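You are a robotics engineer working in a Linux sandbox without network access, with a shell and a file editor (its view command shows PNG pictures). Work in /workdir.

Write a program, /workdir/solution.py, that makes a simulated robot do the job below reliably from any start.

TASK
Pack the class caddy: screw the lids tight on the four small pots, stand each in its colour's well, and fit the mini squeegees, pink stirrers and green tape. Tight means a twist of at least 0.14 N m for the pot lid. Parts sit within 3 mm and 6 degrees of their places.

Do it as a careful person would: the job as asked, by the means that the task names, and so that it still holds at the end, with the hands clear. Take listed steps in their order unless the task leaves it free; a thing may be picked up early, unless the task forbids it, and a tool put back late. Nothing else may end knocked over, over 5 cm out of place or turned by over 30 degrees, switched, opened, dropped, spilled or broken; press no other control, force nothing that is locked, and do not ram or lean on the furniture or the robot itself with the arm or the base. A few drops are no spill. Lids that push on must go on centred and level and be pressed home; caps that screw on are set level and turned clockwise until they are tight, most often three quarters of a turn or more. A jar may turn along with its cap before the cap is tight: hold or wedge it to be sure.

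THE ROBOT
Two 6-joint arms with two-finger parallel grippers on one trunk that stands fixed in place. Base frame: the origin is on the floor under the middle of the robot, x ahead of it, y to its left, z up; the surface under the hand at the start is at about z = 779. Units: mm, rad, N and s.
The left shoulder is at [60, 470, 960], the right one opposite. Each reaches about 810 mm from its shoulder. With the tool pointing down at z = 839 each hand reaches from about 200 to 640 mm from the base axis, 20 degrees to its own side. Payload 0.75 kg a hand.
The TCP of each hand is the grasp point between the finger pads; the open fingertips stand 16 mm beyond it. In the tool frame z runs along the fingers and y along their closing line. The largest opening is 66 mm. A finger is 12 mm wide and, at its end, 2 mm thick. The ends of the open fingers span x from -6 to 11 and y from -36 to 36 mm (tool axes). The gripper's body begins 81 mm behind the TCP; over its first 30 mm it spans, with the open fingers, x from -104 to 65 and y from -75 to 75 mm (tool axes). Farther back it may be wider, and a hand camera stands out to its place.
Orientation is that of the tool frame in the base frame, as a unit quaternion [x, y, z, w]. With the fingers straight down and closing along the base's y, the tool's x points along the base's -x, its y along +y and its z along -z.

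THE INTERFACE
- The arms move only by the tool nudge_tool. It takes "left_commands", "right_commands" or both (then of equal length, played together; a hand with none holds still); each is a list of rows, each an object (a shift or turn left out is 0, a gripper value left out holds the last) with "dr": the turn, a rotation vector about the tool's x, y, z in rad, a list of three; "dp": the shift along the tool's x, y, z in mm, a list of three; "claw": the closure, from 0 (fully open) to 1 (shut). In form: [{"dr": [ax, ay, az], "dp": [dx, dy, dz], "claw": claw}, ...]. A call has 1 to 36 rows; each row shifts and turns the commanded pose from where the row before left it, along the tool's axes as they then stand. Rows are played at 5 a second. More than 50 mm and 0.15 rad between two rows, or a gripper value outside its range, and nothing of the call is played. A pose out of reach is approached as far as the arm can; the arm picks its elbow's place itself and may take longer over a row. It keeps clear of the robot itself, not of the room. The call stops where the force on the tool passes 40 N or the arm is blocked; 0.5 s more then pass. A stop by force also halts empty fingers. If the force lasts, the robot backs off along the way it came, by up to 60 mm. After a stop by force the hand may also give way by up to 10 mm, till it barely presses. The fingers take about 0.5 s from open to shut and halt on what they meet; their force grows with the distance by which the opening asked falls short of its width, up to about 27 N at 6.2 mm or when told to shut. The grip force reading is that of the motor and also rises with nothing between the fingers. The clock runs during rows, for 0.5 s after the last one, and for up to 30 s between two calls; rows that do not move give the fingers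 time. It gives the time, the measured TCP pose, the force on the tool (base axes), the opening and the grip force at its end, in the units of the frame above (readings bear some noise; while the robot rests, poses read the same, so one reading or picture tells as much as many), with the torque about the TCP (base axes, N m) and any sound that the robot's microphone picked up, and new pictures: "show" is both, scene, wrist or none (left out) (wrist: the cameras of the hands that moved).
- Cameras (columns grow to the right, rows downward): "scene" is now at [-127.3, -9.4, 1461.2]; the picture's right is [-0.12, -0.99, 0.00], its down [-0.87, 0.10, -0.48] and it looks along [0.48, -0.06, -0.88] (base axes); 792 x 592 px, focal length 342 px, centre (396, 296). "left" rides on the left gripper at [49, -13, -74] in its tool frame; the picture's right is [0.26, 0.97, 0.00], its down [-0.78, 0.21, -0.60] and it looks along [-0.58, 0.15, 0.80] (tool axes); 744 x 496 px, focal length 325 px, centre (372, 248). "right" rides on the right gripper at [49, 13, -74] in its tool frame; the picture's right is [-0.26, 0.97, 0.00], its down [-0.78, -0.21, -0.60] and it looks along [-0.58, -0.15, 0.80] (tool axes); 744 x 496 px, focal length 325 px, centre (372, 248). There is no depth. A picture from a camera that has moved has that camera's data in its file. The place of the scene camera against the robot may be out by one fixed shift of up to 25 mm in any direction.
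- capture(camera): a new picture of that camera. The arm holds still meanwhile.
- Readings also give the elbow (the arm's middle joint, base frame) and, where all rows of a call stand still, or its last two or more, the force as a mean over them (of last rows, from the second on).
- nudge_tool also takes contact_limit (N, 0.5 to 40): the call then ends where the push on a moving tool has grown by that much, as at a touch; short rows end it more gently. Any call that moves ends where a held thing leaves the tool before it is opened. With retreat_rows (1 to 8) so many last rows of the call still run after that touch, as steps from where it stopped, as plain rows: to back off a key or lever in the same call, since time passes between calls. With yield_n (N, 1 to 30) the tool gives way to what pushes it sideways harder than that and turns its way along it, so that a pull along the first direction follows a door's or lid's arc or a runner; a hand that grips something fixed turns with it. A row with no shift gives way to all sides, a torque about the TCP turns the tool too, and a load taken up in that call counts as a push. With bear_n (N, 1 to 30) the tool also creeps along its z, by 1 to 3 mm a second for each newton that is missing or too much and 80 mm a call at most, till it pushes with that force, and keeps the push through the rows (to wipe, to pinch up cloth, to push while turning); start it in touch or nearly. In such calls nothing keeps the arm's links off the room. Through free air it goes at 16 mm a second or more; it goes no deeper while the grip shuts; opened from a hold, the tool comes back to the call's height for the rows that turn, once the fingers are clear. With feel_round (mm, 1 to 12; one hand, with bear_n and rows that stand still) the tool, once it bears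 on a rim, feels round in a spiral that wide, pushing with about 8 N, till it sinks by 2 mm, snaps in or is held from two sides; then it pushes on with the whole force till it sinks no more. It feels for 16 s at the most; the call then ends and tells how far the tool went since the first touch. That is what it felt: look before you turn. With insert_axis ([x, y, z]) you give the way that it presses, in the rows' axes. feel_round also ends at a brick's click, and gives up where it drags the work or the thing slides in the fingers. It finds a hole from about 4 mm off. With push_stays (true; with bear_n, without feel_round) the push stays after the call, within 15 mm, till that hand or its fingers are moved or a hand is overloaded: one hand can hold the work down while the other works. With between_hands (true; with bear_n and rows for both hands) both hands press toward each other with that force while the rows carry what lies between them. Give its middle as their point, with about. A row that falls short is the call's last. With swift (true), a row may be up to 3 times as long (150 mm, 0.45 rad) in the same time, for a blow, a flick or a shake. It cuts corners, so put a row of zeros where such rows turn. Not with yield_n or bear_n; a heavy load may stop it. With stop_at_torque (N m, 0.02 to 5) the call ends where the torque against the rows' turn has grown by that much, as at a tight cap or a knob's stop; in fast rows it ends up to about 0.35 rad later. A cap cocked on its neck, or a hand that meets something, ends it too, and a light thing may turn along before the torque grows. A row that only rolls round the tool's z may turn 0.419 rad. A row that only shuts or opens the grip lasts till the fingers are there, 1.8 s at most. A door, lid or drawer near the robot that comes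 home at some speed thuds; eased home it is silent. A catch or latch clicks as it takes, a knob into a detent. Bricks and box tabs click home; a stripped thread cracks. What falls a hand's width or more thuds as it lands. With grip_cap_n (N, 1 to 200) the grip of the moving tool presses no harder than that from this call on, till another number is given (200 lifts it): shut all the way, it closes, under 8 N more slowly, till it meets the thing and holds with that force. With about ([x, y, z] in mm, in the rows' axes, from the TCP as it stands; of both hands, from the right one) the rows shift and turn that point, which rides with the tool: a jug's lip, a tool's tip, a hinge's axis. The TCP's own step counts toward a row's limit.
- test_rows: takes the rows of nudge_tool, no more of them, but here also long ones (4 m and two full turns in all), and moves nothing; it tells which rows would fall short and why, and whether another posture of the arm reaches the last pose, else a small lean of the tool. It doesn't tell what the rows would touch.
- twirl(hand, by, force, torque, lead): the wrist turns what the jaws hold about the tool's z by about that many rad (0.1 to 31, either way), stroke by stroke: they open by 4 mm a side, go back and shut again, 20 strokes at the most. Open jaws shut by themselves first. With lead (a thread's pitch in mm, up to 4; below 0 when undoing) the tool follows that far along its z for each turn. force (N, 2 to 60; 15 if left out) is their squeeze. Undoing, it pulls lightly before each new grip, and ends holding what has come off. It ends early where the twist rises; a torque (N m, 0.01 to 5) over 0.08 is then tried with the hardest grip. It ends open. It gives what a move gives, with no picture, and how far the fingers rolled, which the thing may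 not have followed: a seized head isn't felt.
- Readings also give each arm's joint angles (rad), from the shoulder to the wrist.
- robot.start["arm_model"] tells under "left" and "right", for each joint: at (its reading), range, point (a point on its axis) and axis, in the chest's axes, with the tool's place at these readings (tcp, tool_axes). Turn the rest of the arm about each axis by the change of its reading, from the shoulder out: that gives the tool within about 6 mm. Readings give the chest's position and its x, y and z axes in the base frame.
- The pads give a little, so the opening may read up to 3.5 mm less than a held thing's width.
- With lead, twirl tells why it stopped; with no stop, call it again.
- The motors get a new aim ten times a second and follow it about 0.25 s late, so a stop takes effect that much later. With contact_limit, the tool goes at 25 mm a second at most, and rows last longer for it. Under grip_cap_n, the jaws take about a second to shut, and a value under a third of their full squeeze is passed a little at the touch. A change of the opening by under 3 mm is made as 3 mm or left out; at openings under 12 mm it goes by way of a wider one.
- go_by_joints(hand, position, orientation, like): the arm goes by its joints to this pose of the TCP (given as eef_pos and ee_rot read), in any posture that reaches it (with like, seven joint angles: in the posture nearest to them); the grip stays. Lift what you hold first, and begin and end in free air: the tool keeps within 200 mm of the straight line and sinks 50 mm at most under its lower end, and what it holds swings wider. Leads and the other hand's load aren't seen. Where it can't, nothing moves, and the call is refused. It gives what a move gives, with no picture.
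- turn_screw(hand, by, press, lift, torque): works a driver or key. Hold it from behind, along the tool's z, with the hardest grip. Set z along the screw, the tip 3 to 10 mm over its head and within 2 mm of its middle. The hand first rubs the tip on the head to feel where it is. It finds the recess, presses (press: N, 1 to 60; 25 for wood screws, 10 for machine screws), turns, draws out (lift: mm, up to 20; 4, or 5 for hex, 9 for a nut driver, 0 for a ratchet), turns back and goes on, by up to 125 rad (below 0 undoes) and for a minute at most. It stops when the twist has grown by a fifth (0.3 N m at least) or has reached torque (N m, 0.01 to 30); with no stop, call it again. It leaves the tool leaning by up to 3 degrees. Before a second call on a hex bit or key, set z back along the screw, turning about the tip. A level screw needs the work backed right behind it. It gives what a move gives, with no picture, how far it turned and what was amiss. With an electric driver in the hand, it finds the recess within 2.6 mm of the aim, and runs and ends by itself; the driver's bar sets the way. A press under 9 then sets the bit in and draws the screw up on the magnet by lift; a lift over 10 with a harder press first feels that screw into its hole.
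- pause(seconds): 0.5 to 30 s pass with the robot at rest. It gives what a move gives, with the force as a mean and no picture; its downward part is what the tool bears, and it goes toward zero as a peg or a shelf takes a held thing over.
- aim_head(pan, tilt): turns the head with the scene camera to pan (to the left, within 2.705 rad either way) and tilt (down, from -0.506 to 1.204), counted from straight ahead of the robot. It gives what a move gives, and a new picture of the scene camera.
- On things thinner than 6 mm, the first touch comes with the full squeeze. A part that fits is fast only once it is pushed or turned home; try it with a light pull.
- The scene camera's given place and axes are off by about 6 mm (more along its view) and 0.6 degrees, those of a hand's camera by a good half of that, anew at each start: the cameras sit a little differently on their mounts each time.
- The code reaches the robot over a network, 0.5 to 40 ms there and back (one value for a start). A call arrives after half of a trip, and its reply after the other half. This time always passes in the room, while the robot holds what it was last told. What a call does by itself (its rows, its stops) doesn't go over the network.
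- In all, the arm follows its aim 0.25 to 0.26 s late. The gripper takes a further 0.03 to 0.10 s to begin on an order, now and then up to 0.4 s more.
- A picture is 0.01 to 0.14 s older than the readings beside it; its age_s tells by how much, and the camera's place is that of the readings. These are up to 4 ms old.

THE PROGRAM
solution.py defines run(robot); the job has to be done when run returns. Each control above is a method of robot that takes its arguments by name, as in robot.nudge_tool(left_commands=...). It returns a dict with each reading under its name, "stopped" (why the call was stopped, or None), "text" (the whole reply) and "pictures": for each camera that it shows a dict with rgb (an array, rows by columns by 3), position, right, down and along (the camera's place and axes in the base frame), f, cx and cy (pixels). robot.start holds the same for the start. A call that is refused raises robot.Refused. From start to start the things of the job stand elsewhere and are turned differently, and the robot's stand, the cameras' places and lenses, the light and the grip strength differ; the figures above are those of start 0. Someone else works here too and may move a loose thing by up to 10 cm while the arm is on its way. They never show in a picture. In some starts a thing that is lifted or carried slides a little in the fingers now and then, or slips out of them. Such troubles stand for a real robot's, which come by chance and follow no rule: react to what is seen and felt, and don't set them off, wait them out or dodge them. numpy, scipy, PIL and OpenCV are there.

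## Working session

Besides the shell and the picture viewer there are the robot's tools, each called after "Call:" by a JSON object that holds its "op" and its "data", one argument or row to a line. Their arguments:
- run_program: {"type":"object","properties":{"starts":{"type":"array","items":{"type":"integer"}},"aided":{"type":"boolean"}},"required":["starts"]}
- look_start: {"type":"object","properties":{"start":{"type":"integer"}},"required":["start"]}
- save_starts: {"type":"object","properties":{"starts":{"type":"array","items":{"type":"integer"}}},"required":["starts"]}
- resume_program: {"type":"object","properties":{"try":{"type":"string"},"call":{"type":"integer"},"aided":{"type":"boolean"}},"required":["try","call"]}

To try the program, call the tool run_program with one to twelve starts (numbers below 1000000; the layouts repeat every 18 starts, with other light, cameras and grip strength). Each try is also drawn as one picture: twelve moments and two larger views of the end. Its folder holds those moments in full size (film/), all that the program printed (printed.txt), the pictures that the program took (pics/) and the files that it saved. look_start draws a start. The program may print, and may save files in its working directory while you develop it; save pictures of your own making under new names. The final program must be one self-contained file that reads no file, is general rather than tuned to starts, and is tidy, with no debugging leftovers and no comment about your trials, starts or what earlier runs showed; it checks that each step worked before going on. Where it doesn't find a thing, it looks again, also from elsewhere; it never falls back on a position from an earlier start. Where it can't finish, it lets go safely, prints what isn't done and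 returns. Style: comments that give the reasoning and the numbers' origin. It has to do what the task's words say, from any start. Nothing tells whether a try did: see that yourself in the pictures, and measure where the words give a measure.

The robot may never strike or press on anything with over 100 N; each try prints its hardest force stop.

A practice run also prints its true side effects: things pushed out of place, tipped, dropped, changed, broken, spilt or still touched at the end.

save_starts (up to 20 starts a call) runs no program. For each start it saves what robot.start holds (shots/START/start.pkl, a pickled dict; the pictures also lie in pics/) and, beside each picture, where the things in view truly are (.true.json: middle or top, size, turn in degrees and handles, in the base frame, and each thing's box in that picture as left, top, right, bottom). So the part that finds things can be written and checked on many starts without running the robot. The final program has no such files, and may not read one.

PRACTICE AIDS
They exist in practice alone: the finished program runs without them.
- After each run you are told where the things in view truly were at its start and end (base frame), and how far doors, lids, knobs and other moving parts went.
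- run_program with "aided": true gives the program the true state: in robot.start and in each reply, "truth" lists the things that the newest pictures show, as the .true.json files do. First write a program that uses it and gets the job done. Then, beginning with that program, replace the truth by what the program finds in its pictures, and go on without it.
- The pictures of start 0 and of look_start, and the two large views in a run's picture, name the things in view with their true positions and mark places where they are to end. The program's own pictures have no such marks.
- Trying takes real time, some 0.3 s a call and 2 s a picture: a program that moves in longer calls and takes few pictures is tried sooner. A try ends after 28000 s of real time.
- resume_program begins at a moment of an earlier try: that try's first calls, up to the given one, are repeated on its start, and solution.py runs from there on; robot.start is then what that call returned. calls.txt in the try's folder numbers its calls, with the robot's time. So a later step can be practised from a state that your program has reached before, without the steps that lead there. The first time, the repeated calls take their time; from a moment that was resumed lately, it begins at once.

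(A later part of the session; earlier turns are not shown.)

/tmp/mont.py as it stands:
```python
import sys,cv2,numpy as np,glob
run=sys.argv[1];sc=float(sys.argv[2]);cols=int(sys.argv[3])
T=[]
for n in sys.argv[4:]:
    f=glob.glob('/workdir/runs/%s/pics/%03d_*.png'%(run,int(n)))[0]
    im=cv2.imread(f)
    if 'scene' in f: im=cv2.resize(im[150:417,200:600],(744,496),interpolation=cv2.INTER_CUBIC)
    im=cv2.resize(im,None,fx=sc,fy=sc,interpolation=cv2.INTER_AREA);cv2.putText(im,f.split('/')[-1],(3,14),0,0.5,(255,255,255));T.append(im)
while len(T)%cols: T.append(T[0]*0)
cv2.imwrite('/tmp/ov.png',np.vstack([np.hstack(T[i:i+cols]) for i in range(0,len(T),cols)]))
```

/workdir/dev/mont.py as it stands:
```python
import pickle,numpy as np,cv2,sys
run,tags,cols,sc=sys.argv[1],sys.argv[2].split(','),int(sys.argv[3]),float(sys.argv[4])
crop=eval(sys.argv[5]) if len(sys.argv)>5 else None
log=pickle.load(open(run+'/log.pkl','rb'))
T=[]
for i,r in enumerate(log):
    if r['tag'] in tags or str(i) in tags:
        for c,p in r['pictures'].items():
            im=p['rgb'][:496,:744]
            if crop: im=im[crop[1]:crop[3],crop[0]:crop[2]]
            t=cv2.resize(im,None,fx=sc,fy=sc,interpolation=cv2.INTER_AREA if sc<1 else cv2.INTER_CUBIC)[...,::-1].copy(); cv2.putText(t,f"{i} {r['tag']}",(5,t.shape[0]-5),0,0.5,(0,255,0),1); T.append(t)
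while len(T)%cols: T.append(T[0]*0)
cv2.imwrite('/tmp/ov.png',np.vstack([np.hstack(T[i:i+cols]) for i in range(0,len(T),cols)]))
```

View /tmp/ov.png

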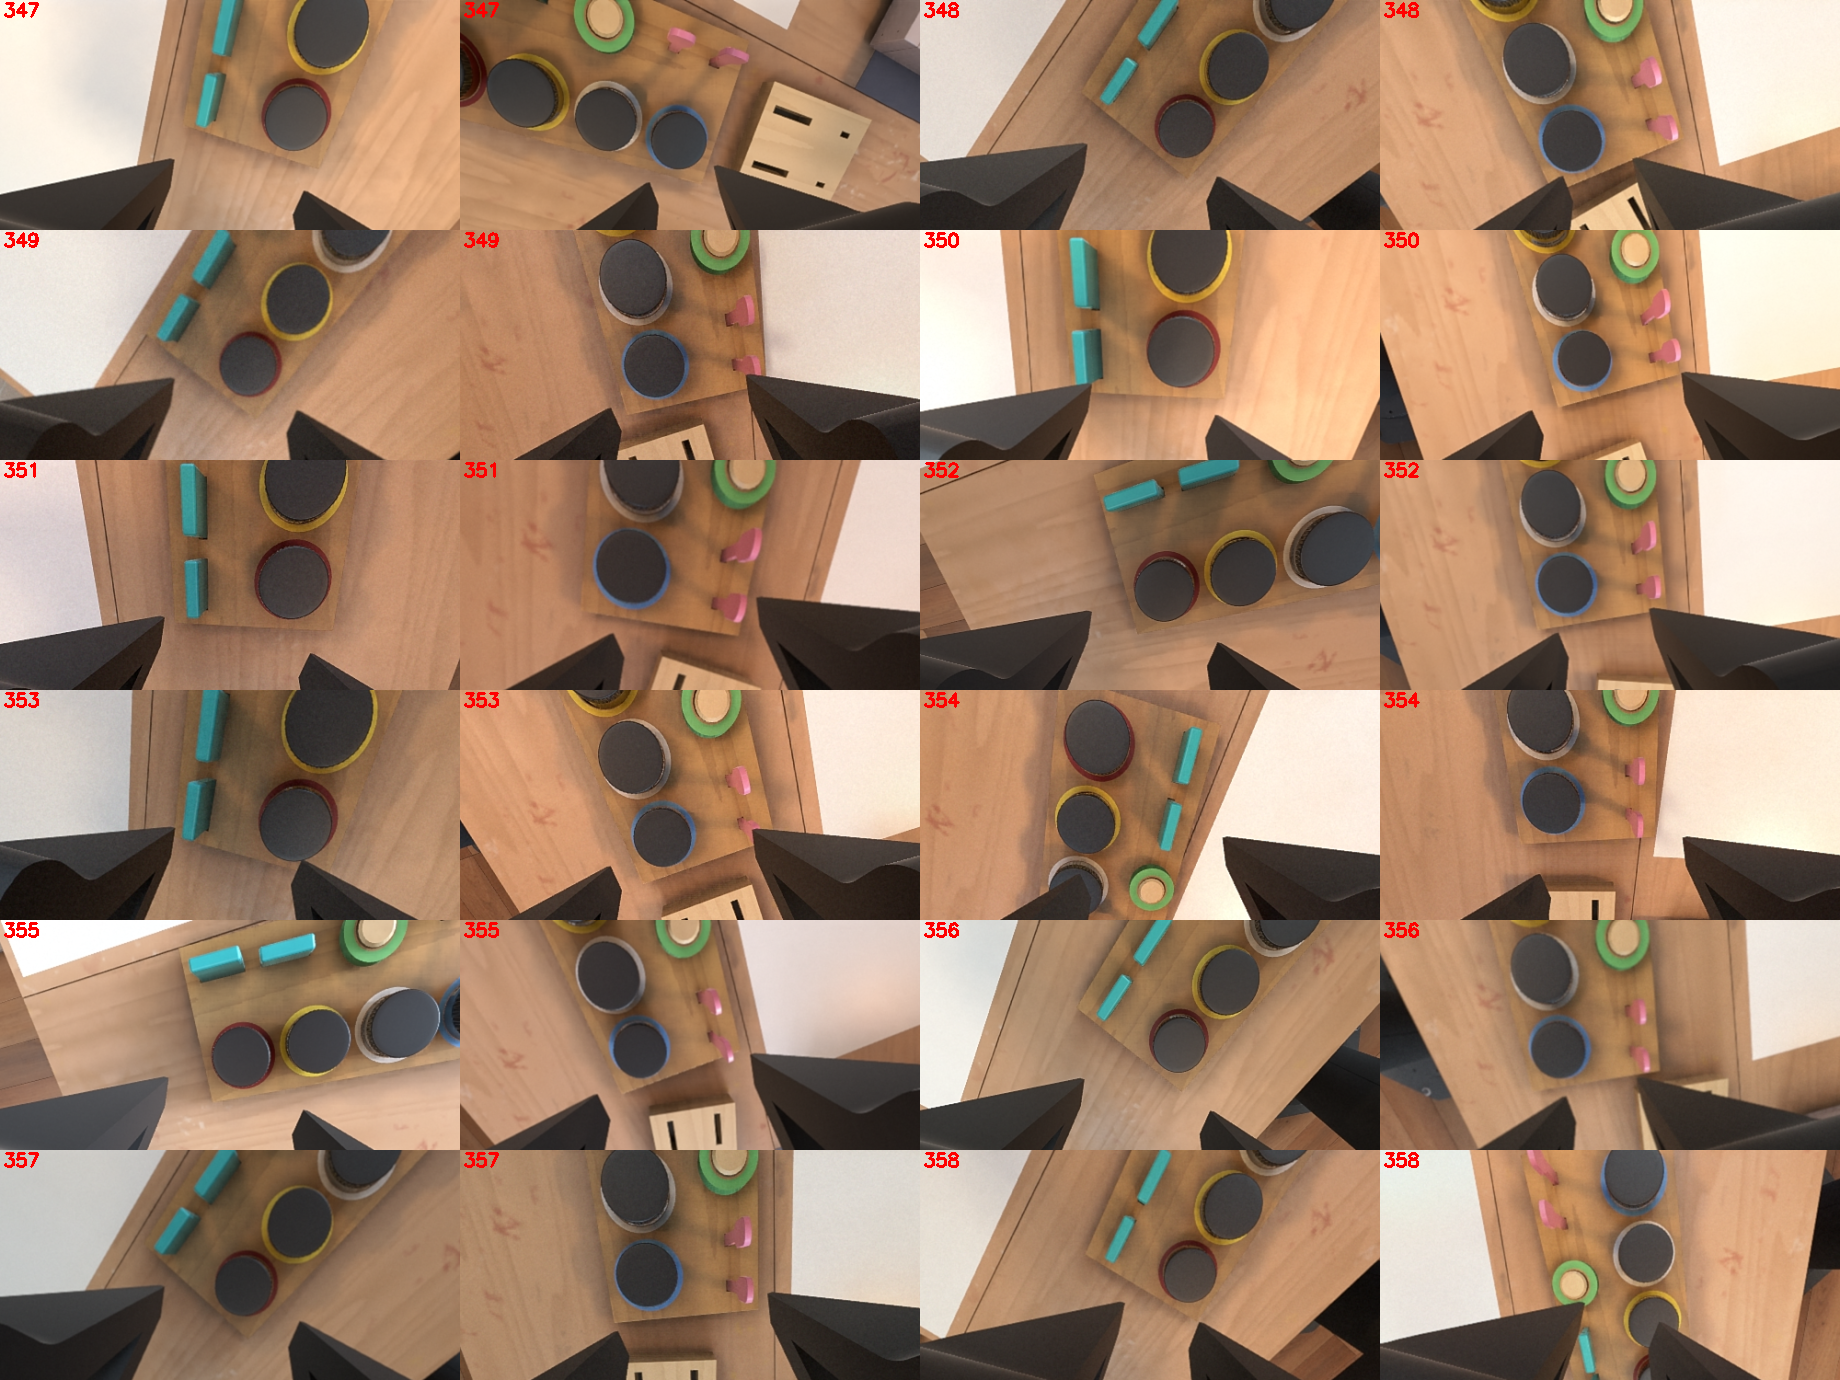

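```bash
cd /workdir; python3 /tmp/mont.py 060_start349 0.5 5 342 370 372 375 387; cp /tmp/ov.png /tmp/a.png; python3 /tmp/mont.py 060_start357 0.5 5 488 491 507 509 513; python3 -c "
import cv2,numpy as np
cv2.imwrite('/tmp/ov1.png',np.vstack([cv2.imread('/tmp/a.png'),cv2.imread('/tmp/ov.png')]))"; grep -nE 'open\(|pickle|truth|say\(|import os|traceback' solution.py
```

```text
(no output)
```

View /tmp/ov1.png

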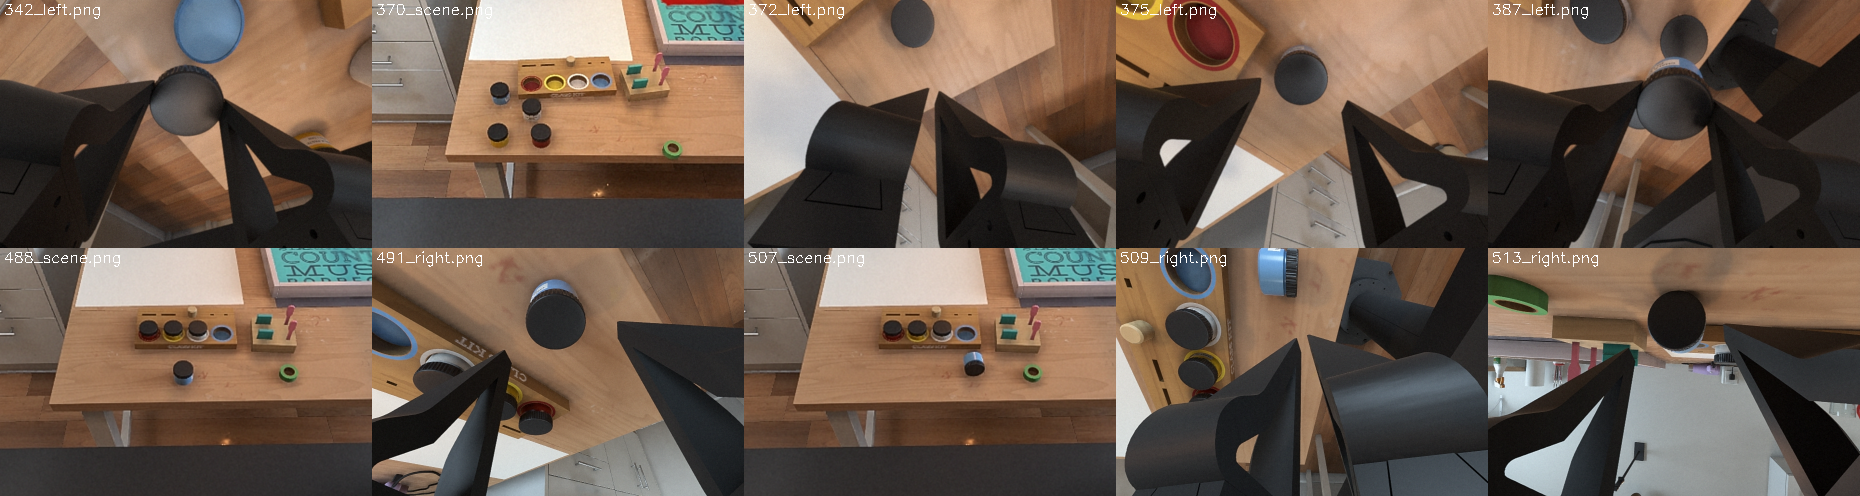

